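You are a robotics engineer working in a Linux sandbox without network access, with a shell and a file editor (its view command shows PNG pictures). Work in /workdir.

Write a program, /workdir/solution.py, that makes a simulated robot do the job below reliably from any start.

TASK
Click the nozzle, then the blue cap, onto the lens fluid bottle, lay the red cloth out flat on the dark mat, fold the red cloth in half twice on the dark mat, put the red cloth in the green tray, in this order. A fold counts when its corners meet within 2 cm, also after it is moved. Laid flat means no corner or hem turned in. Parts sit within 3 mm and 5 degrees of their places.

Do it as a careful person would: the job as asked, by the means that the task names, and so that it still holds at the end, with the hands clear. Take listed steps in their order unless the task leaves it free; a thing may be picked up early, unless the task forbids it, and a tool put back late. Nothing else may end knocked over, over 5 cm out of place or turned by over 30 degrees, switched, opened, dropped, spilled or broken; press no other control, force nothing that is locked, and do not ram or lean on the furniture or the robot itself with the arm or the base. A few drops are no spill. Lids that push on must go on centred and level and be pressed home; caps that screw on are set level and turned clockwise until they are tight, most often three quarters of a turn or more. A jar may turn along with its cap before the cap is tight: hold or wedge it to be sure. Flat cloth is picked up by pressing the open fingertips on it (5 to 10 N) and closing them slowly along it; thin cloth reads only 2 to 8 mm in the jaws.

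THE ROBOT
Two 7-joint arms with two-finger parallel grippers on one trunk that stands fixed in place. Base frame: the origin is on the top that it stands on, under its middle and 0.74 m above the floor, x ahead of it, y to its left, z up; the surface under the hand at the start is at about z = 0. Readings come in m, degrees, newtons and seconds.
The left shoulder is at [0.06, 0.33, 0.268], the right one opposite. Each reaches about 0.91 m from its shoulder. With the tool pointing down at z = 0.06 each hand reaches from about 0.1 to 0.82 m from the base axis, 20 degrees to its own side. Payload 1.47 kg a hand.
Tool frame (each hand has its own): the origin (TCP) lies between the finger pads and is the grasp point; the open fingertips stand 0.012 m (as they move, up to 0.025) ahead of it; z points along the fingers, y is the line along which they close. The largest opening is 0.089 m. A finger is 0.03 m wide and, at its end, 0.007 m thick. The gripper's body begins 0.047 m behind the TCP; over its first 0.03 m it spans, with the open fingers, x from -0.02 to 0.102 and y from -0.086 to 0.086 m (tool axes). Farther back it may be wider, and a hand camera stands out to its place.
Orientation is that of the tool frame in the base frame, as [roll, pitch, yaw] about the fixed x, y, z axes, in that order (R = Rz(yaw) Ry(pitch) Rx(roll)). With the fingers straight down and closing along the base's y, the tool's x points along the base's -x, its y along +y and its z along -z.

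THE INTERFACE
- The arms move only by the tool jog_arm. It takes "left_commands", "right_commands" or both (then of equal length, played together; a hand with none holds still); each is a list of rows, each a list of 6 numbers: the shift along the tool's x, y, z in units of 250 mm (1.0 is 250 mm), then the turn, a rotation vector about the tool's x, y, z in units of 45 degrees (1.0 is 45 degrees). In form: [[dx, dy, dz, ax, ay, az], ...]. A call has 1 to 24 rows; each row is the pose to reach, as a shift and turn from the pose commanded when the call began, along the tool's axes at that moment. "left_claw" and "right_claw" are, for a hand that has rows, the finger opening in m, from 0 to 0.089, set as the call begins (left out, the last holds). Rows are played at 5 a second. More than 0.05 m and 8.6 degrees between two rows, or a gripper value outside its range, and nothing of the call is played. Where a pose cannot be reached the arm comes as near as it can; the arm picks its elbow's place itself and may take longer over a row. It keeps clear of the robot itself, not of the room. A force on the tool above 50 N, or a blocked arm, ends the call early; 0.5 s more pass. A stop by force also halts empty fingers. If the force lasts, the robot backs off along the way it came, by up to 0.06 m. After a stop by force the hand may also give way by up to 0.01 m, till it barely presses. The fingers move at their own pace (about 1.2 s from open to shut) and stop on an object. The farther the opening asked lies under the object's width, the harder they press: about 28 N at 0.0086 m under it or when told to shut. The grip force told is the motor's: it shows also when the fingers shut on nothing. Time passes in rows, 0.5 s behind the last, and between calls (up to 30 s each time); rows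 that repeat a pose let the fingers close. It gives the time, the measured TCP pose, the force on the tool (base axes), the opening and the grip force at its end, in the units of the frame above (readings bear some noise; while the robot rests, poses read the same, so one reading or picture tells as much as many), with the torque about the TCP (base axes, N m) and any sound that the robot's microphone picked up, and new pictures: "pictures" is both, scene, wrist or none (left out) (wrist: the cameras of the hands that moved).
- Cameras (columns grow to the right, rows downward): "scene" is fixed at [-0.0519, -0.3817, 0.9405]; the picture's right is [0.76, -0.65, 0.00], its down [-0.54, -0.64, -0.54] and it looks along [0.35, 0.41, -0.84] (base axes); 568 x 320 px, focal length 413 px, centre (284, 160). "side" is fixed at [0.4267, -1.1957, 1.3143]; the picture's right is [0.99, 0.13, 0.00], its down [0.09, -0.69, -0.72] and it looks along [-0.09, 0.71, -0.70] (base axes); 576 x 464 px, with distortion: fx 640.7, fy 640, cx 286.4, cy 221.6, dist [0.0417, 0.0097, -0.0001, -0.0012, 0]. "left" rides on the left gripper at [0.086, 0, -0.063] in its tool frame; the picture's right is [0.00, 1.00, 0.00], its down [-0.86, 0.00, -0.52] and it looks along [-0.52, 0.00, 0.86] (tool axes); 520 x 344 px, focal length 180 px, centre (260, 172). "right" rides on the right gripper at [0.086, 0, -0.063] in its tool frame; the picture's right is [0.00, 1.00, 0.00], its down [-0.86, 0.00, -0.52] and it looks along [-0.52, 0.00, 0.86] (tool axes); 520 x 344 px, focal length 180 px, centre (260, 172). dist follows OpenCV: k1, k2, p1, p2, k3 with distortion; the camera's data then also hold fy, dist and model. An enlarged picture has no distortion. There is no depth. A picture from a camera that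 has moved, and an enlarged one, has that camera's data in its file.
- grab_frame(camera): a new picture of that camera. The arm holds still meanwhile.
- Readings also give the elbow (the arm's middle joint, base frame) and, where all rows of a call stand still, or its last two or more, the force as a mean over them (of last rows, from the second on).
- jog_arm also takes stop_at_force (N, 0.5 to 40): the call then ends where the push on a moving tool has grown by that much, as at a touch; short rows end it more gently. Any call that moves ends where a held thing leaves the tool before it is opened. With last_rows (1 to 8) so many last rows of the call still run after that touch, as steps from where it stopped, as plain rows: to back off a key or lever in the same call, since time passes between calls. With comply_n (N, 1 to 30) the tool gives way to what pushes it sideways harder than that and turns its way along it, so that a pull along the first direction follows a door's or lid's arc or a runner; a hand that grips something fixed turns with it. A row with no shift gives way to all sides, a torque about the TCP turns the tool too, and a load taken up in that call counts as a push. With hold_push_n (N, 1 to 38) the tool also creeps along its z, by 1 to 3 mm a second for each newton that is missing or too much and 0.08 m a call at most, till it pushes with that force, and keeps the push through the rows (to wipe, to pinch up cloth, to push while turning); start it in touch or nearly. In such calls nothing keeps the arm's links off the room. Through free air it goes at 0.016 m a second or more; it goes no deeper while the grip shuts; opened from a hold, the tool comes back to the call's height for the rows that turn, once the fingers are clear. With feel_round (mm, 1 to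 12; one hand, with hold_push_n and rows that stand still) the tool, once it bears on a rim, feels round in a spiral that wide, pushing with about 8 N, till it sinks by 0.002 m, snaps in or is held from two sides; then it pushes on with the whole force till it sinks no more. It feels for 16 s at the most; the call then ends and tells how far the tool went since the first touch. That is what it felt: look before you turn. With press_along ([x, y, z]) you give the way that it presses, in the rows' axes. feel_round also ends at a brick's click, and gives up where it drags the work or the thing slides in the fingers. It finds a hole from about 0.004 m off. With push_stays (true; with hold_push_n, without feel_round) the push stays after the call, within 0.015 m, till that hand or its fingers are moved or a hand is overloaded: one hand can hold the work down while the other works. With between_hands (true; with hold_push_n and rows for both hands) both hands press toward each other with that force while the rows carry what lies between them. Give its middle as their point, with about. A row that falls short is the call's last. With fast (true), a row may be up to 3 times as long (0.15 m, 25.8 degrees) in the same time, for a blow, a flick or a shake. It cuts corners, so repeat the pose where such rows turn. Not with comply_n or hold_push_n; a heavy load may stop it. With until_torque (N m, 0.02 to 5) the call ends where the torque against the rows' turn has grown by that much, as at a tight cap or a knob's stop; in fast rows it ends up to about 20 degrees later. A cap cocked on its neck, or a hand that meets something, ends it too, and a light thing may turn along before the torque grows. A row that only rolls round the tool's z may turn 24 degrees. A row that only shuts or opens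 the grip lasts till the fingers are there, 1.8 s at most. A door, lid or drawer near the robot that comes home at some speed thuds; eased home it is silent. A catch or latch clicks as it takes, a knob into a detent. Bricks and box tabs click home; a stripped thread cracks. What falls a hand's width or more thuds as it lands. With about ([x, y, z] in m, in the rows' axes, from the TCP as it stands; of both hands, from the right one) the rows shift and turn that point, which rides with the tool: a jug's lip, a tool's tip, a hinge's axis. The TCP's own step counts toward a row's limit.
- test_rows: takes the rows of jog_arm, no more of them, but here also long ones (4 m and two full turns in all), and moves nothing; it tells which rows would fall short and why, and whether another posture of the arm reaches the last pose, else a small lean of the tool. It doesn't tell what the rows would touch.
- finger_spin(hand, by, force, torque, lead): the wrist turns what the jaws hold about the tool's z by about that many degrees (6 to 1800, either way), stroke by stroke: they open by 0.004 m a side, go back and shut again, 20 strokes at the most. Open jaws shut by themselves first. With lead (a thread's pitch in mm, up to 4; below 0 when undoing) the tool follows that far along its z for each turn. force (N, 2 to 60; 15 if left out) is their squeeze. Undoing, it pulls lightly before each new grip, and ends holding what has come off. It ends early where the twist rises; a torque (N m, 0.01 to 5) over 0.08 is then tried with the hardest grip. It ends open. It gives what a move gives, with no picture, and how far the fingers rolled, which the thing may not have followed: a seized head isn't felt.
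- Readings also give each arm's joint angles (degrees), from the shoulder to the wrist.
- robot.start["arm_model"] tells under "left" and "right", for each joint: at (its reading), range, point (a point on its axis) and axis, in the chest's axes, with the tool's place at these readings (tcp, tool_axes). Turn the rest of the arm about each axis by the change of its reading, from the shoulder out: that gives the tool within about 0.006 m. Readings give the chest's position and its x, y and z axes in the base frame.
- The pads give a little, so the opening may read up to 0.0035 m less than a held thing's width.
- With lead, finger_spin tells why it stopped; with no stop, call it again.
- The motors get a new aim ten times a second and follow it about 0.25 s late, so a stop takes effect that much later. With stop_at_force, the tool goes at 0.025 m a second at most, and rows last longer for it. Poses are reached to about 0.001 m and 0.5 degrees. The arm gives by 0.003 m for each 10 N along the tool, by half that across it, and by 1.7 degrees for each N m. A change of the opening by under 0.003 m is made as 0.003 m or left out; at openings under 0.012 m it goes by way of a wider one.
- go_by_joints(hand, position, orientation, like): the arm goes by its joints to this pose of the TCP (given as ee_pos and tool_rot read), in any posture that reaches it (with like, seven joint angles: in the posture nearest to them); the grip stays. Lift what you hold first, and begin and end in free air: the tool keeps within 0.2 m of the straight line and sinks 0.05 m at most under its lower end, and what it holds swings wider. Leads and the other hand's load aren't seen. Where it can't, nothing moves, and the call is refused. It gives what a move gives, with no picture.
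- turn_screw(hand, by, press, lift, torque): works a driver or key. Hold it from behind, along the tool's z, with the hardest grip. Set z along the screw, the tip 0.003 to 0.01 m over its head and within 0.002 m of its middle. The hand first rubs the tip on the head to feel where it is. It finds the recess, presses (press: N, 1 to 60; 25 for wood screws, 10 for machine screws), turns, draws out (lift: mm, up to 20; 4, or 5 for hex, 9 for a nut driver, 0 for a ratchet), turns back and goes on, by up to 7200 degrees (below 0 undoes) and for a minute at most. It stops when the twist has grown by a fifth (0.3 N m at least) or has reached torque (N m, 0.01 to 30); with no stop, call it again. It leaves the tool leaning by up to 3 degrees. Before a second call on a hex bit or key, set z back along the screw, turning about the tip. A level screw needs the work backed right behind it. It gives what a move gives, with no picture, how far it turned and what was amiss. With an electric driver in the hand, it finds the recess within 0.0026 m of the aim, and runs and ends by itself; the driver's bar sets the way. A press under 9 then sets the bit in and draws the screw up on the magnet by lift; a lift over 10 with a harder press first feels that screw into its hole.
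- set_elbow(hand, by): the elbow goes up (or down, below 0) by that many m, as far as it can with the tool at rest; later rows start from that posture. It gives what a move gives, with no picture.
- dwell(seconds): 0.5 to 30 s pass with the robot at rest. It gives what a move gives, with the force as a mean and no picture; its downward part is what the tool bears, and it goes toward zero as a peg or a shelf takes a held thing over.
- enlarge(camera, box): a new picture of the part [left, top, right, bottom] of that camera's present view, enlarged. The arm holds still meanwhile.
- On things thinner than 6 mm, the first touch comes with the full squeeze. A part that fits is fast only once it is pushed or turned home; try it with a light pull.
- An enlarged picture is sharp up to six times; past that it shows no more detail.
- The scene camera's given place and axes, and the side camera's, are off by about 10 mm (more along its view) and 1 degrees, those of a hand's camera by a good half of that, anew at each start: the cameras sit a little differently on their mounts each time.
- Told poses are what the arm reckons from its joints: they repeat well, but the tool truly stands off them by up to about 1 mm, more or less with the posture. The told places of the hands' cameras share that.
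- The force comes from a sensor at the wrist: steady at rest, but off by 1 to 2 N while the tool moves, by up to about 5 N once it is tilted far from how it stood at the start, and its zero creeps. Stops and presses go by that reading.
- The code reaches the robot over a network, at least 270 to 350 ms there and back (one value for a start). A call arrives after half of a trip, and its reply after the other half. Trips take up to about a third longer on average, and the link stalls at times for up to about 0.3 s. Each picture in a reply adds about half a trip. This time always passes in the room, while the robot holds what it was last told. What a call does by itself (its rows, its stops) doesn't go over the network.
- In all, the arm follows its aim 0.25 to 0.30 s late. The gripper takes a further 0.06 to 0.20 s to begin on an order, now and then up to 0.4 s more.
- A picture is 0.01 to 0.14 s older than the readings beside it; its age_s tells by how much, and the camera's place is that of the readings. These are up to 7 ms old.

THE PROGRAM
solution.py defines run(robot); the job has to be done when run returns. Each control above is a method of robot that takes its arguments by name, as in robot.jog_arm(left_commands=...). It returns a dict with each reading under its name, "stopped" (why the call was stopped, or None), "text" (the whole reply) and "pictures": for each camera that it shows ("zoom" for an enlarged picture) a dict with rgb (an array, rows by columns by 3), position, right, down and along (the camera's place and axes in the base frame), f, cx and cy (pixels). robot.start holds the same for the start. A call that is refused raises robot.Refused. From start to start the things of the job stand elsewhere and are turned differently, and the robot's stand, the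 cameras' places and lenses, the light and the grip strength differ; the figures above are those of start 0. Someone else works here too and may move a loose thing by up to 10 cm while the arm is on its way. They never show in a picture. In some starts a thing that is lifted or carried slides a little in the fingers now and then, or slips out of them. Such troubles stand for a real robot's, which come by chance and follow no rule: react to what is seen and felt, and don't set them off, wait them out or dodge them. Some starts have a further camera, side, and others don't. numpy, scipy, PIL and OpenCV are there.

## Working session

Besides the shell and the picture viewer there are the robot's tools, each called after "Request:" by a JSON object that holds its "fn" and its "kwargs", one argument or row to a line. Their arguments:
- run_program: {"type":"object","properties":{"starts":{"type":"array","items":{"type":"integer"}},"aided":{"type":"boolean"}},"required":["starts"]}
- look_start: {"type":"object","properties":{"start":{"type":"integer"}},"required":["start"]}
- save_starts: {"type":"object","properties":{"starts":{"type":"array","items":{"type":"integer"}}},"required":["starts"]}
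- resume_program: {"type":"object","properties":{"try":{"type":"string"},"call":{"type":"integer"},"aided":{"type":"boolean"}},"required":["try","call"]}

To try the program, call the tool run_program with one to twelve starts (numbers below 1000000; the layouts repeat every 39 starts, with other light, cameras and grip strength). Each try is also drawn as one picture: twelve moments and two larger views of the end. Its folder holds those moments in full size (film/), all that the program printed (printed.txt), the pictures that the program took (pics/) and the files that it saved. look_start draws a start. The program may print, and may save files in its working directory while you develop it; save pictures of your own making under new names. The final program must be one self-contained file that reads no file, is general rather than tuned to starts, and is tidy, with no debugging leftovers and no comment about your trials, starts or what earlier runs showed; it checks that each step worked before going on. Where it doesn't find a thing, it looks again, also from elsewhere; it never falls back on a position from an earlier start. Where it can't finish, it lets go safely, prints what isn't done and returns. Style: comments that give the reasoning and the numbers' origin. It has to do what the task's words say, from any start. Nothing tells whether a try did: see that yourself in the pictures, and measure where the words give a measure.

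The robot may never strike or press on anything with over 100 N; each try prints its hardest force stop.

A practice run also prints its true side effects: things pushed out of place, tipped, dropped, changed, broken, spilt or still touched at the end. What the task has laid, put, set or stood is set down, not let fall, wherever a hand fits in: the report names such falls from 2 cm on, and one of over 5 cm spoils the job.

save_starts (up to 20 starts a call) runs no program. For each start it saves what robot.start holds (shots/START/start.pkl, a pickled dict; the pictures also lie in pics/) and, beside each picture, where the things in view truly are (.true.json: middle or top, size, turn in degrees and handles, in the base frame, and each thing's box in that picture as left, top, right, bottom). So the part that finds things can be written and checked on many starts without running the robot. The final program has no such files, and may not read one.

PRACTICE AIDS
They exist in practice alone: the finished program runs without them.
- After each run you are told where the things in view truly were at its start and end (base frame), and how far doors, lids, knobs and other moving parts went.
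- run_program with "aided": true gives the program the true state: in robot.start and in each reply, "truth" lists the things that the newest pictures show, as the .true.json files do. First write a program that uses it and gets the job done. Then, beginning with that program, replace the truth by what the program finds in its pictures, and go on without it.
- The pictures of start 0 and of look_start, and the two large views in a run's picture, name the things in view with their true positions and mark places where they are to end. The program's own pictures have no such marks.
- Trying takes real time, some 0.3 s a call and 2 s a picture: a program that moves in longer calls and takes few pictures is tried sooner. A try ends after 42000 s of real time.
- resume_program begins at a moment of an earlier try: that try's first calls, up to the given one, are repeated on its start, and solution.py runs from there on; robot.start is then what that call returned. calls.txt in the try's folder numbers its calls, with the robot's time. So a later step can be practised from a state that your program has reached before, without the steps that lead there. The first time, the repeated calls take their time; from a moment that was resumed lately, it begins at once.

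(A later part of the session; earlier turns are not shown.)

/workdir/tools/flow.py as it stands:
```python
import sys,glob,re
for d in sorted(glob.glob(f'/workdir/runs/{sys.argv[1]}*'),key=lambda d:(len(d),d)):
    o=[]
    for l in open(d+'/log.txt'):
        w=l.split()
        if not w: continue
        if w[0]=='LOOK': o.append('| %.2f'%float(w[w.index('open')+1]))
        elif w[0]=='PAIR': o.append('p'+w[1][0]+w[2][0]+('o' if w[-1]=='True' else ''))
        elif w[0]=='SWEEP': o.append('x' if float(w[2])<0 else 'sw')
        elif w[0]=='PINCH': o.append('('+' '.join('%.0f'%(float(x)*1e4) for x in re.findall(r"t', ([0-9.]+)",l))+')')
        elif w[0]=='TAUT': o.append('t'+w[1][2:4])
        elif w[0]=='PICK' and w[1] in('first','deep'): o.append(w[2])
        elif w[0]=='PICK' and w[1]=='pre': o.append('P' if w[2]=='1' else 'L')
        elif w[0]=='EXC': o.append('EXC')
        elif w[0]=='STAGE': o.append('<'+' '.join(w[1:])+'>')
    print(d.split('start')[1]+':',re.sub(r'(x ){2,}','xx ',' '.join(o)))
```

```bash
cd /workdir && for s in 3 4 6 7 11 12 14 18 19 21 22; do echo "== $s"; grep -h -E "^OFF [a-z0-9]+ 2|PICK|STAGE (packet|tray)" runs/045_start$s/log.txt | grep -v -E "step|z50" | head -12 | cut -c1-140; done 2>&1 | head -120
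```

```text
== 3
OFF before 2 e [146, 148, -147, -148] u [-75, -74, -73, -71]
PICK p2 (9, 1)
OFF tent 2 e [105, 106, -110, -110] u [-73, -71, -71, -68] z [1, 1, 3, 1] top 0.075 spread 216
PICK stand True
OFF hung 2 e [-25, 15, -49, -36] u [-73, -70, -69, -61] z [40, 43, 45, 45] top 0.184 spread 65
OFF laid 2 e [-146, -134, -149, -148] u [-71, -77, -67, -55] z [3, 2, 4, 3] top 0.028 spread 26
OFF released 2 e [-129, -115, -134, -131] u [-72, -78, -66, -53] z [4, 2, 4, 3] top 0.026 spread 30
STAGE packet spread 30
PICK grasp ('free', 0.018)
OFF c0 2 e [-463, -450, -468, -464] u [236, 229, 242, 255] z [4, 2, 4, 3] top 0.026 spread 30
OFF c1 2 e [-134, -120, -136, -135] u [-69, -75, -65, -52] z [2, 1, 3, 3] top 0.033 spread 28
OFF c2 2 e [-133, -123, -133, -132] u [-37, -41, -33, -19] z [6, 5, 7, 7] top 0.054 spread 23
== 4
OFF before 2 e [151, 143, -147, -145] u [-72, -72, -69, -66]
PICK p2 (16, 1)
OFF tent 2 e [119, 106, -104, -105] u [-60, -65, -69, -65] z [2, 6, 4, 1] top 0.076 spread 224
PICK stand True
OFF hung 2 e [-9, 15, -19, -26] u [-18, -66, -67, 15] z [1, 42, 43, 1] top 0.182 spread 100
OFF laid 2 e [-179, -142, -145, -186] u [-12, -63, -67, 10] z [1, 1, 1, 11] top 0.031 spread 88
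OFF released 2 e [-160, -121, -127, -167] u [-15, -64, -69, 8] z [1, 1, 1, 11] top 0.028 spread 87
STAGE packet spread 87
PICK grasp ('free', 0.018)
OFF c0 2 e [-538, -495, -500, -548] u [197, 152, 146, 219] z [1, 1, 1, 11] top 0.028 spread 87
OFF c1 2 e [-166, -122, -120, -174] u [-29, -75, -81, -9] z [4, 1, 3, 10] top 0.034 spread 90
OFF c2 2 e [-189, -140, -135, -187] u [-5, -59, -67, 10] z [13, 5, 7, 17] top 0.029 spread 94
== 6
OFF before 2 e [147, 146, -148, -146] u [-76, -74, -72, -70]
PICK p2 (9, 1)
OFF tent 2 e [103, 101, -105, -105] u [-72, -71, -74, -71] z [1, 9, 1, 1] top 0.076 spread 208
PICK stand True
OFF hung 2 e [-8, 28, -19, -8] u [-71, -70, -79, -73] z [33, 45, 40, 38] top 0.182 spread 48
OFF laid 2 e [-147, -132, -147, -147] u [-75, -78, -74, -72] z [1, 1, 4, 3] top 0.029 spread 16
OFF released 2 e [-131, -115, -131, -131] u [-73, -77, -72, -71] z [1, 1, 4, 3] top 0.015 spread 17
STAGE packet spread 17
PICK grasp ('pin', 0.012)
OFF c0 2 e [-394, -379, -394, -394] u [221, 216, 222, 223] z [1, 1, 4, 3] top 0.015 spread 17
OFF c1 2 e [-134, -120, -133, -133] u [-73, -75, -71, -69] z [2, 1, 5, 4] top 0.036 spread 14
OFF c2 2 e [-145, -138, -144, -144] u [-20, -21, -18, -16] z [6, 5, 9, 8] top 0.066 spread 8
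== 7
OFF before 2 e [148, 149, -141, -148] u [-74, -72, -76, -74]
PICK p2 (16, 1)
OFF tent 2 e [105, 106, -87, -97] u [-72, -66, -80, -80] z [1, 6, 7, 1] top 0.078 spread 204
PICK stand True
OFF hung 2 e [24, 23, -36, -21] u [-70, -62, -77, -74] z [37, 38, 59, 32] top 0.184 spread 64
OFF laid 2 e [-145, -138, -132, -149] u [-73, -71, -77, -75] z [1, 1, 7, 2] top 0.028 spread 18
OFF released 2 e [-127, -118, -118, -130] u [-74, -73, -75, -75] z [1, 1, 6, 1] top 0.016 spread 14
STAGE packet spread 14
PICK grasp ('free', 0.018)
OFF c0 2 e [-492, -483, -483, -496] u [105, 106, 104, 104] z [1, 1, 6, 1] top 0.016 spread 14
OFF c1 2 e [-131, -122, -119, -133] u [-71, -70, -71, -70] z [1, 1, 6, 2] top 0.035 spread 14
OFF c2 2 e [-145, -139, -136, -146] u [-29, -30, -31, -29] z [6, 5, 11, 7] top 0.048 spread 11
== 11
OFF before 2 e [146, 147, -147, -141] u [-70, -66, -77, -71]
PICK p2 (16, 1)
OFF tent 2 e [115, 112, -112, -107] u [-58, -56, -67, -60] z [1, 4, 2, 1] top 0.077 spread 227
PICK stand True
OFF hung 2 e [4, 28, -35, -10] u [-12, -62, -63, 2] z [1, 51, 46, 1] top 0.188 spread 89
OFF laid 2 e [-182, -132, -147, -179] u [-6, -67, -70, 4] z [1, 1, 1, 6] top 0.03 spread 85
OFF released 2 e [-162, -111, -127, -160] u [-12, -71, -75, -2] z [1, 1, 1, 6] top 0.026 spread 84
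STAGE packet spread 84
PICK grasp ('pin', 0.012)
OFF c0 2 e [-561, -508, -524, -559] u [278, 220, 216, 288] z [1, 1, 1, 6] top 0.026 spread 84
OFF c1 2 e [-170, -119, -133, -168] u [-21, -78, -79, -11] z [1, 1, 1, 7] top 0.04 spread 83
OFF c2 2 e [-182, -147, -149, -177] u [28, -36, -42, 36] z [5, 5, 5, 10] top 0.046 spread 83
== 12
OFF before 2 e [148, 146, -146, -141] u [-75, -76, -81, -73]
PICK p2 (16, 1)
OFF tent 2 e [124, 113, -107, -104] u [-55, -64, -76, -70] z [1, 2, 4, 2] top 0.077 spread 232
PICK stand True
OFF hung 2 e [-3, 21, -32, -15] u [-14, -67, -75, 12] z [1, 53, 49, 1] top 0.187 spread 101
OFF laid 2 e [-188, -135, -146, -190] u [-12, -73, -70, 0] z [1, 1, 1, 4] top 0.029 spread 92
OFF released 2 e [-169, -119, -130, -171] u [-9, -73, -69, 3] z [1, 1, 1, 3] top 0.027 spread 92
STAGE packet spread 92
PICK grasp ('pin', 0.012)
OFF c0 2 e [-670, -613, -625, -673] u [83, 25, 28, 95] z [1, 1, 1, 3] top 0.027 spread 92
OFF c1 2 e [-175, -121, -130, -178] u [-24, -83, -77, -13] z [1, 3, 2, 3] top 0.035 spread 91
OFF c2 2 e [-187, -132, -134, -187] u [-23, -82, -79, -14] z [5, 6, 7, 7] top 0.032 spread 88
== 14
OFF before 2 e [147, 150, -146, -149] u [-74, -73, -74, -72]
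PICK p2 (9, 1)
OFF tent 2 e [102, 104, -103, -107] u [-74, -71, -71, -72] z [1, 1, 3, 1] top 0.076 spread 211
PICK stand True
OFF hung 2 e [-19, -10, -33, -33] u [-63, -59, -60, -66] z [35, 34, 45, 38] top 0.184 spread 26
OFF laid 2 e [-148, -140, -144, -149] u [-70, -73, -73, -76] z [1, 1, 4, 1] top 0.028 spread 9
OFF released 2 e [-132, -123, -129, -133] u [-65, -70, -69, -71] z [1, 1, 4, 1] top 0.016 spread 10
STAGE packet spread 10
PICK grasp ('free', 0.018)
OFF c0 2 e [-481, -472, -478, -481] u [214, 209, 211, 208] z [1, 1, 4, 1] top 0.016 spread 10
OFF c1 2 e [-134, -126, -129, -133] u [-67, -71, -69, -73] z [1, 1, 4, 1] top 0.035 spread 9
OFF c2 2 e [-158, -153, -153, -157] u [-34, -39, -38, -40] z [5, 5, 9, 5] top 0.039 spread 7
== 18
OFF before 2 e [145, 149, -142, -146] u [-71, -75, -70, -65]
PICK p2 (16, 1)
OFF tent 2 e [110, 111, -106, -112] u [-62, -64, -63, -58] z [1, 2, 1, 1] top 0.075 spread 223
PICK stand True
OFF hung 2 e [28, 4, -29, 27] u [5, -62, -63, 11] z [1, 35, 46, 1] top 0.182 spread 103
OFF laid 2 e [-166, -136, -145, -170] u [7, -71, -55, -1] z [3, 1, 1, 4] top 0.033 spread 83
OFF released 2 e [-149, -121, -130, -152] u [9, -68, -52, 3] z [3, 1, 1, 3] top 0.032 spread 82
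STAGE packet spread 82
PICK grasp ('pin', 0.012)
OFF c0 2 e [-481, -453, -462, -485] u [257, 180, 197, 251] z [3, 1, 1, 3] top 0.032 spread 82
OFF c1 2 e [-158, -130, -139, -161] u [3, -75, -54, -5] z [4, 1, 1, 9] top 0.033 spread 83
OFF c2 2 e [-182, -150, -152, -185] u [27, -57, -34, 10] z [15, 5, 5, 13] top 0.036 spread 90
== 19
OFF before 2 e [145, 148, -147, -151] u [-72, -73, -75, -68]
PICK p2 (16, 1)
OFF tent 2 e [111, 112, -107, -115] u [-65, -66, -67, -59] z [1, 3, 8, 1] top 0.075 spread 228
PICK stand True
OFF hung 2 e [-7, 1, -11, -22] u [-11, -64, -65, -7] z [1, 34, 41, 1] top 0.183 spread 71
OFF laid 2 e [-165, -140, -143, -186] u [4, -74, -67, -10] z [1, 1, 7, 1] top 0.034 spread 82
OFF released 2 e [-149, -124, -126, -168] u [6, -73, -66, -10] z [1, 1, 7, 1] top 0.032 spread 83
STAGE packet spread 83
PICK grasp ('pin', 0.012)
OFF c0 2 e [-463, -430, -433, -481] u [221, 145, 151, 202] z [1, 1, 7, 1] top 0.032 spread 83
OFF c1 2 e [-158, -125, -128, -175] u [-8, -83, -75, -25] z [1, 1, 6, 1] top 0.035 spread 82
OFF c2 2 e [-185, -145, -144, -184] u [28, -47, -38, 20] z [5, 5, 10, 5] top 0.042 spread 86
== 21
OFF before 2 e [145, 147, -140, -143] u [-70, -74, -68, -69]
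PICK p2 (16, 0)
```

```bash
cd /workdir && python3 tools/flow.py 045 | cut -c1-420; cat tools/seq.py; for s in 2 3 4 6; do grep -o "real[0-9]*" runs/045_start$s/log.txt | tail -1; grep -o " t[0-9.]* " runs/045_start$s/log.txt | tail -1; done
```

```text
2: | 0.29 p3h (21 15) t16 | 0.54 pN0 (21 44) t28 | 0.40 p10 (36 21) t25 | 0.59 p01 (32 21) t18 | 0.70 p01 (32 21) t17 | 0.72 pN1 (21 21) t22 | 0.87 p10 (25 21) t26 | 0.86 x sw | 0.88 sw | 0.88 x sw | 0.89 x sw | 0.90 sw | 0.94 p01 (21 21) t27 | 0.94 sw | 0.93 p1N (21 21) t20 | 0.84 p0N (21 21) t24 EXC
3: | 0.31 p3h (23 19) t13 | 0.58 p21 (19 34) t25 | 0.72 p01 (19 19) t26 | 0.93 sw | 0.97 sw | 0.98 sw | 0.99 <flat 7> (19 19) | 0.52 <fold1> (27 19) | 0.26 <packet spread 30> (19) | 0.26 <tray spread 23>
4: | 0.28 p3h p3h (29 21) t15 | 0.42 p30 (21 21) t27 | 0.84 xx sw | 0.86 xx sw | 0.90 sw | 0.91 sw | 0.93 p32 (21 21) t24 | 0.93 x sw | 0.92 x sw | 0.94 sw | 0.94 sw | 0.94 <flat 12> (21 21) | 0.51 <fold1> (25 21) | 0.29 <packet spread 87> (15) | 0.31 <tray spread 93>
6: | 0.29 p3h (28 0) (28) t14 | 0.42 pN2 (40 20) t30 | 0.46 p32 (20 20) t25 | 0.93 sw | 0.93 sw | 0.93 sw | 0.93 p30o (20 20) t27 | 0.83 xx p21 (20 20) t28 | 0.94 sw | 0.97 sw | 0.99 sw | 0.99 <flat 12> (20 20) | 0.51 <fold1> (24 40) | 0.26 <packet spread 17> (36) | 0.26 <tray spread 8>
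7: | 0.31 p3h (29 21) t20 | 0.47 pN2 (36 21) t32 | 0.45 p23 (21 23) t21 | 0.75 p30 (21 21) t24 | 0.87 p12 (21 21) t26 | 0.91 sw | 0.92 p12 (21 21) t27 | 0.97 sw | 0.96 sw | 1.00 <flat 10> (21 21) | 0.51 <fold1> (23 29) | 0.26 <packet spread 14> (21) | 0.25 <tray spread 10>
11: | 0.31 p3h (61 19) t19 | 0.53 p32 (19 19) t26 | 0.95 sw | 0.95 sw | 0.96 sw | 0.96 sw | 0.94 sw | 0.95 <flat 8> (19 19) | 0.51 <fold1> (29 19) | 0.28 <packet spread 84> (19) | 0.30 <tray spread 84>
12: | 0.30 p3h (0 21) (21) t14 | 0.69 p01 (0 21) (21) t26 | 0.91 x sw | 0.96 sw | 0.97 <flat 5> (21 21) | 0.50 <fold1> (23 21) | 0.29 <packet spread 92> (21) | 0.30 <tray spread 88>
14: | 0.31 p3h (32 19) t16 | 0.54 p32 (19 19) t26 | 0.90 sw | 0.90 xx sw | 0.91 sw | 0.91 p12 (19 19) t27 | 0.96 sw | 0.96 sw | 1.00 <flat 9> (19 19) | 0.51 <fold1> (24 40) | 0.26 <packet spread 10> (19) | 0.27 <tray spread 7>
18: | 0.31 p3h (36 19) t20 | 0.55 p32 (19 19) t26 | 0.90 x sw | 0.91 sw | 0.90 sw | 0.90 sw | 0.90 sw | 0.91 p01 (19 19) t27 | 0.94 sw | 0.95 xx p12o (19 19) t23 | 0.60 p03 (19 19) t20 | 0.66 p10 (19 19) t26 | 0.95 sw | 0.95 sw | 0.97 sw | 0.97 <flat 16> (19 19) | 0.52 <fold1> (24 19) | 0.26 <packet spread 82> (19) | 0.29 <tray spread 90>
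19: | 0.31 p3h (43 19) t17 | 0.40 p31 (24 19) t33 | 0.50 p12 (19 0) (19) t27 | 0.84 xx sw | 0.94 sw | 0.94 sw | 0.95 sw | 0.96 sw | 0.97 <flat 9> (19 19) | 0.51 <fold1> (29 19) | 0.29 <packet spread 83> (19) | 0.30 <tray spread 86>
21: | 0.30 p3h (16 24) t12 | 0.60 pN0 (20 16) t20 | 0.91 xx sw | 0.92 x sw | 0.96 <flat 5> (20 20) | 0.50 <fold1> (28 36) | 0.27 <packet spread 17> (28) | 0.26 <tray spread 11>
22: | 0.28 p3h (29 20) t16 | 0.46 p02 (99 20) t29 | 0.40 p23 (20 24) t21 | 0.75 p01 (20 20) t27 | 0.95 sw | 0.97 sw | 0.98 sw | 0.98 <flat 8> (20 20) | 0.51 <fold1> (20 33) | 0.26 <packet spread 30> (0) | 0.26 <packet spread 30> (20) | 0.27 <tray spread 24>
import sys,glob,cv2,os,numpy as np
# seq.py run pattern width cols [starts]: wrapped rows per start
w=int(sys.argv[3]); cols=int(sys.argv[4]); only=sys.argv[5].split(',') if len(sys.argv)>5 else None; rows=[]
for d in sorted(glob.glob(f'/workdir/runs/{sys.argv[1]}*'),key=lambda d:(len(d),d)):
    s=d.split('start')[-1]
    if only and s not in only: continue
    r=[]
    for f in sorted(sum((glob.glob(d+'/'+p) for p in sys.argv[2].split(',')),[]),key=lambda f:(os.path.basename(f)[2:4],os.path.getmtime(f)))[:int(os.environ.get('N',99))]:
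        im=cv2.imread(f); im=cv2.resize(im,(w,w*im.shape[0]//im.shape[1]),interpolation=cv2.INTER_AREA)
        cv2.putText(im,s+' '+os.path.basename(f)[2:-4],(4,14),0,0.42,(0,255,255),1); r.append(im)
    for i in range(0,len(r),cols):
        q=r[i:i+cols]; h=max(x.shape[0] for x in q); rows.append(np.hstack([np.pad(x,((0,h-x.shape[0]),(0,0),(0,0))) for x in q]))
W=max(r.shape[1] for r in rows)
cv2.imwrite('/workdir/views/s.png',np.vstack([np.pad(r,((0,0),(0,W-r.shape[1]),(0,0))) for r in rows]))
real2774
 t727.0 
real2115
 t 
real2392
 t 
real2668
 t 
```

```bash
cd /workdir && N=16 python3 tools/seq.py 045 'v_*flat*' 235 8 2,4,11 && echo ok
```

```text
ok
```

View /workdir/views/s.png

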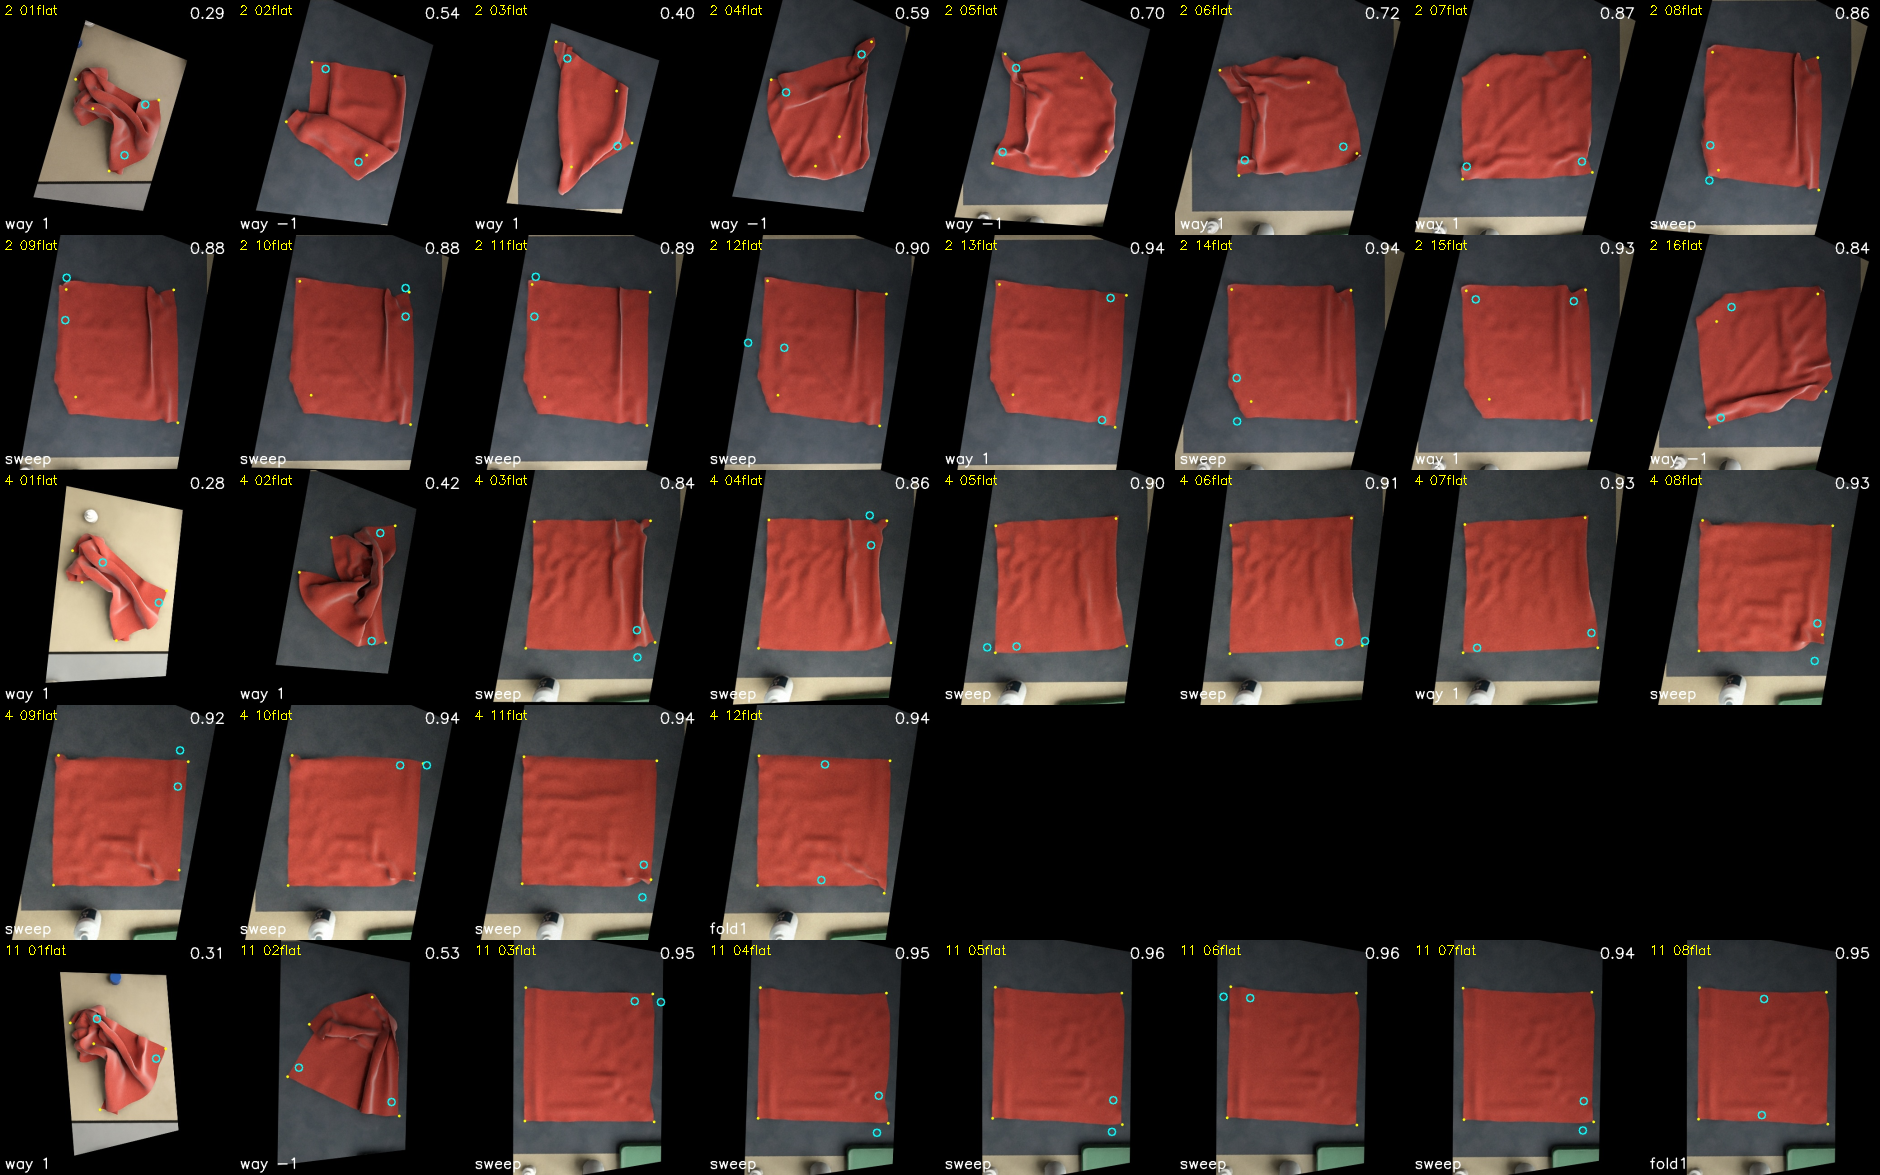

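```bash
cd /workdir && cat dev/assemble.py
```

```text
def leaning(point, yaw, lean, in_tool=(0, 0, 0.021)):
    """The pose, its fingers leant toward the camera's side, that brings a point of the tool to `point`.

    The usual point lies between the pads, 4 mm behind the fingertips.
    """
    pose = Pose(point, point[2], yaw, heading(yaw) * lean)
    p = pose.p - pose.R @ in_tool
    return pose.but(xy=p, z=p[2])


class Assembler:
    """Clicks the nozzle and the cap onto the bottle, with the right hand."""

    HAND = "right"
    LEANS = (0, -10, 10, -16, 16, -22, -28)     # close to its shoulder the arm can't point straight down
    FLATTEST = 68                               # leant further, the wrist would meet the table
    JAWS = 0.045                                # leaves 9 mm to each side of a part
    # Heights of a part's foot on the bottle: where it first bears, and where it sits once it has clicked.
    BEARS, SEAT = {NOZZLE: 0.073, CAP: 0.080}, {NOZZLE: 0.066, CAP: 0.078}

    def __init__(self, bench):
        self.bench, self.room = bench, bench.room
        self.bottle, self.loose = BOTTLE, [NOZZLE, CAP]
        self.axes = {part.name: UP for part in (BOTTLE, NOZZLE, CAP)}
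        self.heap, self.snaps = np.zeros((0, 4)), 0

    def zoom(self, picture, part, foot, spare):
        """An enlarged picture of the place of a part."""
        reach = part.radius + spare
        box = np.asarray(foot) + list(itertools.product((-reach, reach), (-reach, reach), (0, part.height)))
        return self.bench.close_up(self.HAND, picture, box, 0)

    def recognise(self, part, picture, xy):
        """Look closely for a part near xy; if it is there, note its place and its axis."""
        if not picture.shows(picture.project((*xy, 0)), 10):
            return False
        close = self.zoom(picture, part, (*xy, 0), 0.018)
        sight = part.find(close, xy, 0.012)
        saw(self, part, "find", close, sight)  #DEV
        # The white bottle shows less of an edge than the small parts, in glare or against its own shadow.
        if sight.share < (0.8 if part in self.loose else 0.58):
            return False
        axis, waist = sight.axis, sight.foot + part.rim / 2 * sight.axis
        if part is CAP:
            # Its outline is the same either way round; only an end that faces the camera tells.
            facing = axis @ unit(close.position - waist)
            if abs(facing) > 0.35:
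                axis = axis * np.sign(facing) * (-1 if part.is_open(close, waist, axis * np.sign(facing)) else 1)
            elif axis @ self.axes[part.name] < 0:
                axis = -axis
        self.room.things[part.name], self.axes[part.name] = waist[:2], axis
        return True

    def locate(self, part):
        """Find a part from high over the table, from one viewpoint after another."""
        last = [self.room.things[part.name]] if part.name in self.room.things else []
        views = [xy + (0.04, 0.02) for xy in last] + [(0.27, -0.1), (0.19, -0.17), (0.2, 0.06), (0.42, -0.2),
                                                      (0.3, -0.33), (0.42, 0.1), (0.35, 0.25), (0.27, -0.1)]
        for count, xy in enumerate(views):
            picture = self.bench.look(self.HAND, xy, 0.36, arm_azimuth(self.HAND, xy) - 15 * (count % 3))
            for spot in ([] if count else last) + spot_part(picture, part, self.room.mat)[:3]:
                if self.recognise(part, picture, spot):
                    return self.note_cloth(picture, spot)
        raise Failed(f"the {part.name} is nowhere in sight")

    def note_cloth(self, picture, around):
        """Cover the crumpled cloth near a place with balls; it lies up to 55 mm high."""
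        shape, balls = find_cloth(picture, self.room.mat, around, 0.2, 0.003, 0.015), []
        if shape is not None:
            for xy in shape.plan.place(np.argwhere(shape.mask[::3, ::3])[:, ::-1] * 3):
                radius = np.clip(shape.depth(xy), 0.002, 0.028)
                balls.append([*xy, radius, radius])
        self.heap = np.reshape(balls, (-1, 4))

    def clearance(self, pose, spared):
        """The least room that the arm has at this pose and over it, with all but one part in its way."""
        things = [self.room.rim(), self.heap]
        for part in [self.bottle, *self.loose]:
            if part is not spared:
                things.append(post(self.room.things[part.name], part.height, part.radius))
        pads = np.array(list(itertools.product((-0.008, 0.008), np.array([-1, 1]) * (self.JAWS / 2 + 0.005), (0.016, 0.0, -0.02))))
        fingers = np.c_[pose.p + pads @ pose.R.T, 0.008 + 0.2 * (0.016 - pads[:, 2])]
        return min(self.room.arm_room(self.HAND, pose), self.room.arm_room(self.HAND, pose.but(z=0.16)),
                   gap(np.vstack([fingers, body(self.HAND, pose)[1:]]), np.vstack(things)))

    def stance(self, point, lean, spared, turns=range(-150, 151, 10), **how):
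        """(room, pose) for the turn of the wrist that leaves the most room at a point."""
        poses = [leaning(point, arm_azimuth(self.HAND, point) + turn, lean, **how) for turn in turns]
        rooms = [min(self.clearance(pose, spared), 0.02) - abs(turn) / 20000 for pose, turn in zip(poses, turns)]
        return max(rooms), poses[int(np.argmax(rooms))]

    def plan(self, part):
        """Poses for the part's place on the table and on the bottle; their lean is the same, so it stays upright."""
        options = []
        for lean in self.LEANS:
            # The fingertips stay 5 to 8 mm over the part's foot, clear of what it goes onto.
            z = (0.009 if part is NOZZLE else 0.012) + abs(lean) / 8000
            (a, grip), (b, seat) = (self.stance((*self.room.things[thing.name], foot + z), lean, thing)
                                    for thing, foot in ((part, 0), (self.bottle, self.BEARS[part])))
            options.append((min(a, b, 0.006) - abs(lean) / 10000, grip, seat))
            if options[-1][0] > 0.005:
                break
        room, grip, seat = max(options, key=lambda option: option[0])
        LOG("PLAN %.3f" % room, grip.p, round(grip.yaw), grip.lean, seat.p, round(seat.yaw))  #DEV
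        return grip, seat

    def centre_on(self, part, pose, z):
        """Hover over a part until it is seen twice at the same place; returns the pose shifted onto it, or None.

        The camera then stands alike to every part, so what error its mount still has cancels out.
        """
        axis = self.axes[part.name]
        for count in range(4):
            known = self.room.things[part.name]
            self.bench.move({self.HAND: pose.but(z=z)}, speed=0.15, rest=2)
            if not self.recognise(part, self.bench.picture(self.HAND), known) or self.axes[part.name] @ axis < 0.96:
                return None
            shift = self.room.things[part.name] - known
            pose = pose.but(xy=pose.xy + shift)
            if count and np.linalg.norm(shift) < 0.0015:
                return pose
        return None

    def settle(self, pose):
        """Go to a pose, and take out the millimetre by which the arm may miss it."""
        bench = self.bench
        if bench.move({self.HAND: pose}, speed=0.1, rest=2, stop_at_force=8):
            bench.shift([self.HAND], pose.xy - bench.measured(self.HAND).xy, rest=1)
            return True
        return False

    def holds(self, part):
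        return abs(self.bench.opening(self.HAND) - 2 * part.radius + 0.001) < 0.004

    def let_go(self):
        self.bench.stay([self.HAND], claw=self.JAWS)
        self.bench.move({self.HAND: self.bench.aim[self.HAND].but(z=0.165)}, speed=0.12)

    def grasp(self, part, grip):
        """Close the jaws on a part on the table; returns the pose in which that was done, or None."""
        self.bench.go(self.HAND, grip.but(z=CLEAR))
        self.bench.stay([self.HAND], claw=self.JAWS)
        grip = self.centre_on(part, grip, 0.13)
        if grip is not None and self.settle(grip):
            self.bench.stay([self.HAND], claw=0.0)
            if self.holds(part):
                return grip
        return self.let_go()

    def put_down(self, pose):
        """Carry what is held over to this pose, lower it till it touches, and let go."""
        bench = self.bench
        bench.move({self.HAND: [bench.aim[self.HAND].but(z=0.16), pose.but(z=0.16)]}, speed=0.15)
        if bench.move({self.HAND: pose.but(z=pose.z + 0.012)}, stop_at_force=6):
            bench.move({self.HAND: pose.but(z=pose.z - 0.01)}, speed=0.008, stop_at_force=3)
        self.let_go()

    def stand_up(self, part):
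        """Take a fallen part across its axis, tip it toward upright, and set it down on the empty mat. True if taken.

        The hand can tip it by some 95 degrees, and within 35 of upright it drops onto its foot. So a cap
        that is upside down is first laid on its side, and a part in a tight place is only moved.
        """
        xy, axis = self.room.things[part.name], self.axes[part.name]
        tilt = np.degrees(np.arccos(axis[2]))
        needed, options = 90 if tilt > 170 else tilt, []
        for way in range(0, 360, 30) if tilt > 170 else (0, 180):
            for lean in range(-25, 26, 5):
                # The lower corner of the fingertips comes to 2 mm over the table.
                z = 0.002 + 0.0035 + (0.011 + 0.008 * (lean < 0)) * np.sin(np.radians(abs(lean)))
                grip = leaning((*xy, max(z, 0.009)), wrist_yaw(self.HAND, xy, azimuth(axis) + way), lean, (-0.004, 0, 0.0215))
                turn = min(needed, self.FLATTEST - lean)
                turn = turn if needed - turn < 35 and (way == 0 or tilt > 170) else 0
                options.append((min(self.clearance(grip, part), 0.002) + (turn - abs(lean) / 2) / 20000, grip, lean + turn, turn))
        room, grip, lean, turn = max(options, key=lambda option: option[0])
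        # Leant this far, the hand has to point across the arm's way, or the wrist would sink to the table.
        places = self.room.mat.middle + list(itertools.product((0.06, 0.0), (-0.15, -0.08, 0)))
        spare, down = max((self.stance((*place, 0.012), lean, part, (-110, -90, -70, 70, 90, 110)) for place in places),
                          key=lambda option: option[0])
        LOG("STAND", round(tilt), room, grip.p, round(grip.yaw), lean, turn, spare, down.p, round(down.yaw))  #DEV
        if self.grasp(part, grip) is None:
            return False
        over = down.but(z=0.16, lean=(0, 0))
        self.bench.move({self.HAND: [grip.but(z=0.16), within_reach(self.HAND, over)]}, speed=0.15)
        if self.holds(part):
            self.put_down(down)
            self.room.things[part.name] = (down.p + down.R @ (0, 0, 0.021))[:2]
            self.axes[part.name] = down.R @ grip.R.T @ axis
        check(self, "stood")  #DEV
        self.bench.move({self.HAND: within_reach(self.HAND, self.bench.aim[self.HAND].but(z=CLEAR, lean=(0, 0)))})
        return True

    def held_at(self, part, foot_in_tool, depths=(0,)):
        """Where in the tool's frame the camera sees the held part's foot."""
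        pose = self.bench.measured(self.HAND)
        expected = pose.p + pose.R @ foot_in_tool
        close = self.zoom(self.bench.picture(self.HAND), part, expected, 0.008)
        ray = unit(expected - close.position)
        sight = max((part.match(close, expected + ray * depth, 0.008) for depth in depths), key=lambda sight: sight.score)
        saw(self, part, "held", close, sight)  #DEV
        return pose.R.T @ (sight.foot - pose.p)

    def bear_on(self, pose, slack):
        """Lower the hand till it meets something; returns how far over the pose's height that is."""
        bench = self.bench
        if self.settle(pose.but(z=pose.z + 0.02)):
            aim = bench.aim[self.HAND]
            # The touch alone makes the arm sag outward by 0.7 mm.
            aim = aim.but(xy=aim.xy - 0.0007 * heading(arm_azimuth(self.HAND, aim.xy)))
            bench.move({self.HAND: aim.but(z=pose.z - slack)}, speed=0.012, stop_at_force=3)
            bench.aim[self.HAND] = aim.but(z=bench.aim[self.HAND].z)
        return bench.aim[self.HAND].z - pose.z

    def push(self, most, travel):
        """Push straight down in small steps, till a snap, a force or a travel is reached; then ease off.

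        Under load the arm sags outward by 0.17 mm a newton, which would tip the part and drag the bottle.
        So each step aims inward by what is to come, and by what the last one has shown.
        """
        bench, hand, step = self.bench, self.HAND, 0.0012
        first, aim, snaps = bench.measured(hand), bench.aim[hand], bench.snaps
        unloaded, zero, progress = aim, bench.force(hand), []
        for _ in range(40):
            now, force = bench.measured(hand), bench.force(hand) - zero
            # Each step brings its travel or 2 N more; if four bring neither, the arm is at the end of a joint.
            progress.append((first.z - now.z) / step + force[2] / 2)
            stalled = len(progress) > 5 and progress[-1] < progress[-5] + 1
            if bench.snaps > snaps or force[2] > most or now.z < first.z - travel or stalled:
                break
            # Sideways it gives by half as much.
            sag = now.xy - 0.00015 * force[:2] - first.xy
            aim = aim.but(xy=aim.xy - sag - heading(arm_azimuth(hand, aim.xy)) * 0.5 * step, z=aim.z - step)
            if not bench.play({hand: [aim]}):
                break
        lowest = bench.measured(hand).z
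        bench.play({hand: [unloaded.but(z=lowest + 0.0003)] * 2})
        bench.aim[hand] = bench.measured(hand)
        return lowest

    def put_on(self, part, grip, seat):
        """Take the part from the table and push it onto the bottle. True if it was left there."""
        grip = self.grasp(part, grip)
        if grip is None:
            return False
        # The jaws have centred the part between them, so where it is seen sideways is the camera's error.
        # That near, its error in depth shows too.
        seen = self.held_at(part, grip.R.T @ ((*self.room.things[part.name], 0) - grip.p), np.arange(-2, 3) * 0.003)
        high = seat.z + 0.05
        self.bench.move({self.HAND: [grip.but(z=high), seat.but(z=high)]}, speed=0.15)
        drop(self, part)  #DEV
        seat = self.centre_on(self.bottle, seat, high) if self.holds(part) else None
        if seat is not None and dist(self.held_at(part, seen), seen) < 0.0015:
            over = self.bear_on(seat.but(xy=seat.xy - seat.R[:2, 1] * seen[1]), 0.006)
            check(self, "bears %.4f" % over)  #DEV
            if self.holds(part) and -0.005 < over < 0.008:
                # Beyond some 25 N the part slides in the pads.
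                self.push(22, over + 0.009)
                check(self, "pushed")  #DEV
                self.let_go()
                return True
        if self.holds(part):
            self.put_down(grip)
        else:
            self.let_go()
        return False

    def press_home(self, part):
        """Feel how far over its seat the part is; unless it has clicked home, press harder than any click needs.

        On the nozzle the fingertips stand to both sides of the spout's step; on the cap they are shut.
        """
        bench, hand, xy = self.bench, self.HAND, self.room.things["bottle"]
        stances = ((*self.stance((*xy, self.BEARS[NOZZLE] + 0.009), lean, self.bottle), lean) for lean in self.LEANS)
        _, pose, lean = max(stances, key=lambda stance: min(stance[0], 0.006) - abs(stance[2]) / 10000)
        # A leaning hand presses with the lower corner of its fingertips.
        pose = leaning((*xy, self.SEAT[part] + part.profile[2, 0]), pose.yaw, lean, (-0.013 * np.sign(lean), 0, FINGERTIP))
        bench.move({hand: pose.but(z=0.165)}, speed=0.15, claw=self.JAWS)
        pose = self.centre_on(self.bottle.carrying(part, self.SEAT[part]), pose, 0.165)
        if pose is None:
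            return None
        bench.stay([hand], claw=0.021 if part is NOZZLE else 0.0)
        over = self.bear_on(pose, 0.004)
        check(self, "top %.4f" % over)  #DEV
        if -0.0025 < over < 0.015 and (over > 0.0015 or bench.snaps == self.snaps):
            if part is NOZZLE:
                # Nearer to the step, the fingertips can't slide off the skirt's edge.
                bench.stay([hand], claw=0.0165)
            over = self.push(39, over + 0.003) + 0.0007 - pose.z
            check(self, "pressed %.4f" % over)  #DEV
        self.let_go()
        return over

    def take_off(self, part, grip, seat):
        """Lift a jammed part off the bottle and put it back on the table. True if it came off."""
        bench, hand = self.bench, self.HAND
        seat = seat.but(xy=self.room.things["bottle"] - seat.R[:2, 2] * 0.021)
        bench.move({hand: seat.but(z=0.165)}, speed=0.15, rest=3)
        unloaded = bench.force(hand)[2]
        if self.settle(seat):
            bench.stay([hand], claw=0.0)
            bench.shift([hand], up=0.016, speed=0.03, rest=3)
            LOG("TAKEOFF", bench.force(hand)[2] - unloaded)  #DEV
            # The full bottle weighs about 1 N, a small part next to nothing.
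            if self.holds(part) and bench.force(hand)[2] > unloaded - 0.5:
                self.put_down(grip)
                return True
            bench.shift([hand], up=-0.018, speed=0.008, stop_at_force=3)
        self.let_go()
        return False

    def secure(self, part, grip, seat):
        """Press the part till it has clicked and sits at its height. False if it is not on the bottle any more."""
        for count in range(1, 10):
            over = self.press_home(part)
            if over is None:
                self.locate(self.bottle)
            elif over < -0.0025:
                return False
            elif over < 0.0025 and (self.bench.snaps > self.snaps or count >= 3):
                # Pressed three times with more than any click needs, it has clicked unheard.
                return True
            if count % 3 == 0 and (over is None or self.take_off(part, grip, seat)):
                return False
        raise Failed(f"the {part.name} is stuck on the bottle short of its seat")

    def fit(self, part):
        """Click one part onto the bottle."""
        for _ in range(20):
            for thing in (self.bottle, *self.loose[::-1]):
                self.locate(thing)
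            if self.axes[part.name][2] < 0.9:
                # The view from near by may correct how the part lies, which asks for another grip.
                any(self.axes[part.name][2] > 0.9 or self.stand_up(part) for _ in range(3))
                continue
            self.snaps = self.bench.snaps
            poses = self.plan(part)
            if self.put_on(part, *poses) and self.secure(part, *poses):
                self.bottle = self.bottle.carrying(part, self.SEAT[part])
                self.loose.remove(part)
                del self.room.things[part.name]
                return
        raise Failed(f"the {part.name} would not click onto the bottle")
```

```bash
cd /workdir && for d in runs/044_start*; do echo "$d PLAN $(grep -c '^PLAN' $d/log.txt) $(grep 'STAGE assembled' $d/log.txt)"; done; s=$(for d in runs/044_start*; do echo "$(grep -c '^PLAN' $d/log.txt) $d"; done | sort -n | tail -1 | cut -d' ' -f2); echo $s; grep -n -E "^PLAN|stop|block|short" $s/log.txt | head -24 | cut -c1-330
```

```text
runs/044_start1 PLAN 2 STAGE assembled 223.9
runs/044_start10 PLAN 3 STAGE assembled 289.6
runs/044_start13 PLAN 19 STAGE assembled 799.8
runs/044_start15 PLAN 2 STAGE assembled 202.9
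runs/044_start17 PLAN 2 STAGE assembled 210.1
runs/044_start20 PLAN 2 STAGE assembled 191.2
runs/044_start24 PLAN 2 STAGE assembled 221.0
runs/044_start27 PLAN 2 STAGE assembled 204.9
runs/044_start31 PLAN 2 STAGE assembled 218.7
runs/044_start5 PLAN 2 STAGE assembled 219.7
runs/044_start8 PLAN 3 STAGE assembled 284.5
runs/044_start9 PLAN 3 STAGE assembled 320.7
runs/044_start13
22:PLAN 0.005 [ 0.225  -0.0907  0.0309] 55 [-5.676 -8.233] [ 0.0773 -0.1402  0.1039] 75
29:  #39 jog_arm t72.8 real98 {'stop_at_force': 8} | r n7 [0.226, -0.0896, 0.0305] F[-0.3, -0.1, 0.0] w0.0452 g0.0 J[50, -2, 6, 156, 0, 35, 0] 
39:  #53 jog_arm t88.2 real123 {'stop_at_force': 8} | r n4 [0.0755, -0.1378, 0.1233] F[-0.1, 0.1, 0.0] w0.0264 g28.0 J[69, -45, 16, 169, 14, 65, -2] 
41:  #55 jog_arm t92.5 real131 {'stop_at_force': 3} | r n11 [0.0746, -0.1377, 0.1037] F[0.0, 0.1, 0.5] w0.0264 g27.8 J[69, -42, 17, 171, 15, 60, -2] stopped in row 11 (right hand): the force on the tool changed by as much as was asked; the commanded pose now lies on the row's line, as far along as the tool got
65:  #81 jog_arm t120.8 real175 {'stop_at_force': 8} | r n4 [0.0702, -0.1495, 0.1262] F[-0.2, -0.1, 0.0] w0.0204 g0.1 J[67, -50, 18, 171, 16, 69, 4] 
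67:  #83 jog_arm t125.1 real179 {'stop_at_force': 3} | r n11 [0.0716, -0.1491, 0.1064] F[-0.2, -0.1, 0.3] w0.0204 g0.4 J[67, -47, 19, 173, 17, 64, 4] stopped in row 11 (right hand): the force on the tool changed by as much as was asked; the commanded pose now lies on the row's line, as far along as the tool got
78:PLAN 0.005 [ 0.1432 -0.1589  0.0339] 25 [-9.0801 -4.1895] [ 0.0762 -0.1403  0.1139] 66
87:  #103 jog_arm t152.5 real214 {'stop_at_force': 8} | r n7 [0.1435, -0.1579, 0.0338] F[-0.1, 0.0, -0.2] w0.0452 g0.1 J[62, -25, -3, 178, 7, 36, 29] 
99:PLAN -0.020 [ 0.1001 -0.1851  0.0342] 94 [  1.0481 -15.9656] [ 0.0769 -0.1382  0.1142] 66
112:PLAN -0.020 [ 0.1073 -0.1901  0.0342] 14 [-21.3505  -5.3061] [ 0.0781 -0.1366  0.1142] 65
121:  #138 jog_arm t200.4 real280 {'stop_at_force': 8} | r n7 [0.1085, -0.1888, 0.0701] F[0.0, 0.3, -0.2] w0.0456 g0.1 J[65, -41, -17, 178, 4, 58, 37] stopped in row 4 (right hand): the force on the tool changed by as much as was asked; the commanded pose now lies on the row's line, as far along as the tool got
130:PLAN -0.017 [ 0.0989 -0.1863  0.0342] 94 [  1.1362 -15.9596] [ 0.0727 -0.1345  0.1142] 67
139:  #156 jog_arm t226.5 real310 {'stop_at_force': 8} | r n7 [0.097, -0.1837, 0.0489] F[-0.2, 0.5, 1.3] w0.0452 g0.1 J[74, -34, 8, 178, 2, 51, -15] stopped in row 5 (right hand): the force on the tool changed by as much as was asked; the commanded pose now lies on the row's line, as far along as the tool got
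148:PLAN -0.016 [ 0.0996 -0.1859  0.0342] 94 [  1.0839 -15.9632] [ 0.0735 -0.1328  0.1142] 67
157:  #174 jog_arm t252.6 real340 {'stop_at_force': 8} | r n7 [0.0976, -0.185, 0.0419] F[-0.2, 0.1, -0.2] w0.0452 g0.0 J[74, -32, 9, 179, 2, 48, -14] stopped in row 5 (right hand): the force on the tool changed by as much as was asked; the commanded pose now lies on the row's line, as far along as the tool got
166:PLAN -0.016 [ 0.0998 -0.1866  0.0342] 84 [ -1.6426 -15.9155] [ 0.0736 -0.1304  0.1142] 67
175:  #192 jog_arm t278.7 real371 {'stop_at_force': 8} | r n7 [0.0984, -0.1836, 0.0486] F[-0.1, 0.8, 1.2] w0.0452 g0.1 J[73, -33, 6, 178, 2, 51, -8] stopped in row 5 (right hand): the force on the tool changed by as much as was asked; the commanded pose now lies on the row's line, as far along as the tool got
184:PLAN -0.015 [ 0.1001 -0.1861  0.0342] 84 [ -1.6635 -15.9133] [ 0.074  -0.1279  0.1142] 67
193:  #210 jog_arm t305.2 real403 {'stop_at_force': 8} | r n7 [0.0991, -0.185, 0.0414] F[0.3, -0.4, 0.9] w0.0448 g0.0 J[73, -31, 6, 178, 2, 48, -8] stopped in row 6 (right hand): the force on the tool changed by as much as was asked; the commanded pose now lies on the row's line, as far along as the tool got
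202:PLAN -0.016 [ 0.1005 -0.1853  0.0342] 84 [ -1.6776 -15.9118] [ 0.0742 -0.1255  0.1142] 67
211:  #228 jog_arm t331.9 real435 {'stop_at_force': 8} | r n7 [0.099, -0.184, 0.0414] F[0.5, 0.6, 1.2] w0.0452 g0.0 J[72, -31, 7, 178, 3, 48, -8] stopped in row 6 (right hand): the force on the tool changed by as much as was asked; the commanded pose now lies on the row's line, as far along as the tool got
220:PLAN -0.018 [ 0.1    -0.1862  0.0342] 84 [ -1.6567 -15.914 ] [ 0.0749 -0.1246  0.1142] 66
229:  #246 jog_arm t358.0 real464 {'stop_at_force': 8} | r n7 [0.0986, -0.1848, 0.0406] F[0.0, 0.2, -0.4] w0.0444 g0.1 J[72, -31, 7, 178, 3, 48, -8] stopped in row 6 (right hand): the force on the tool changed by as much as was asked; the commanded pose now lies on the row's line, as far along as the tool got
238:PLAN -0.017 [ 0.1001 -0.1835  0.0342] 84 [ -2.2379 -21.8859] [ 0.0759 -0.1199  0.1142] 66
```

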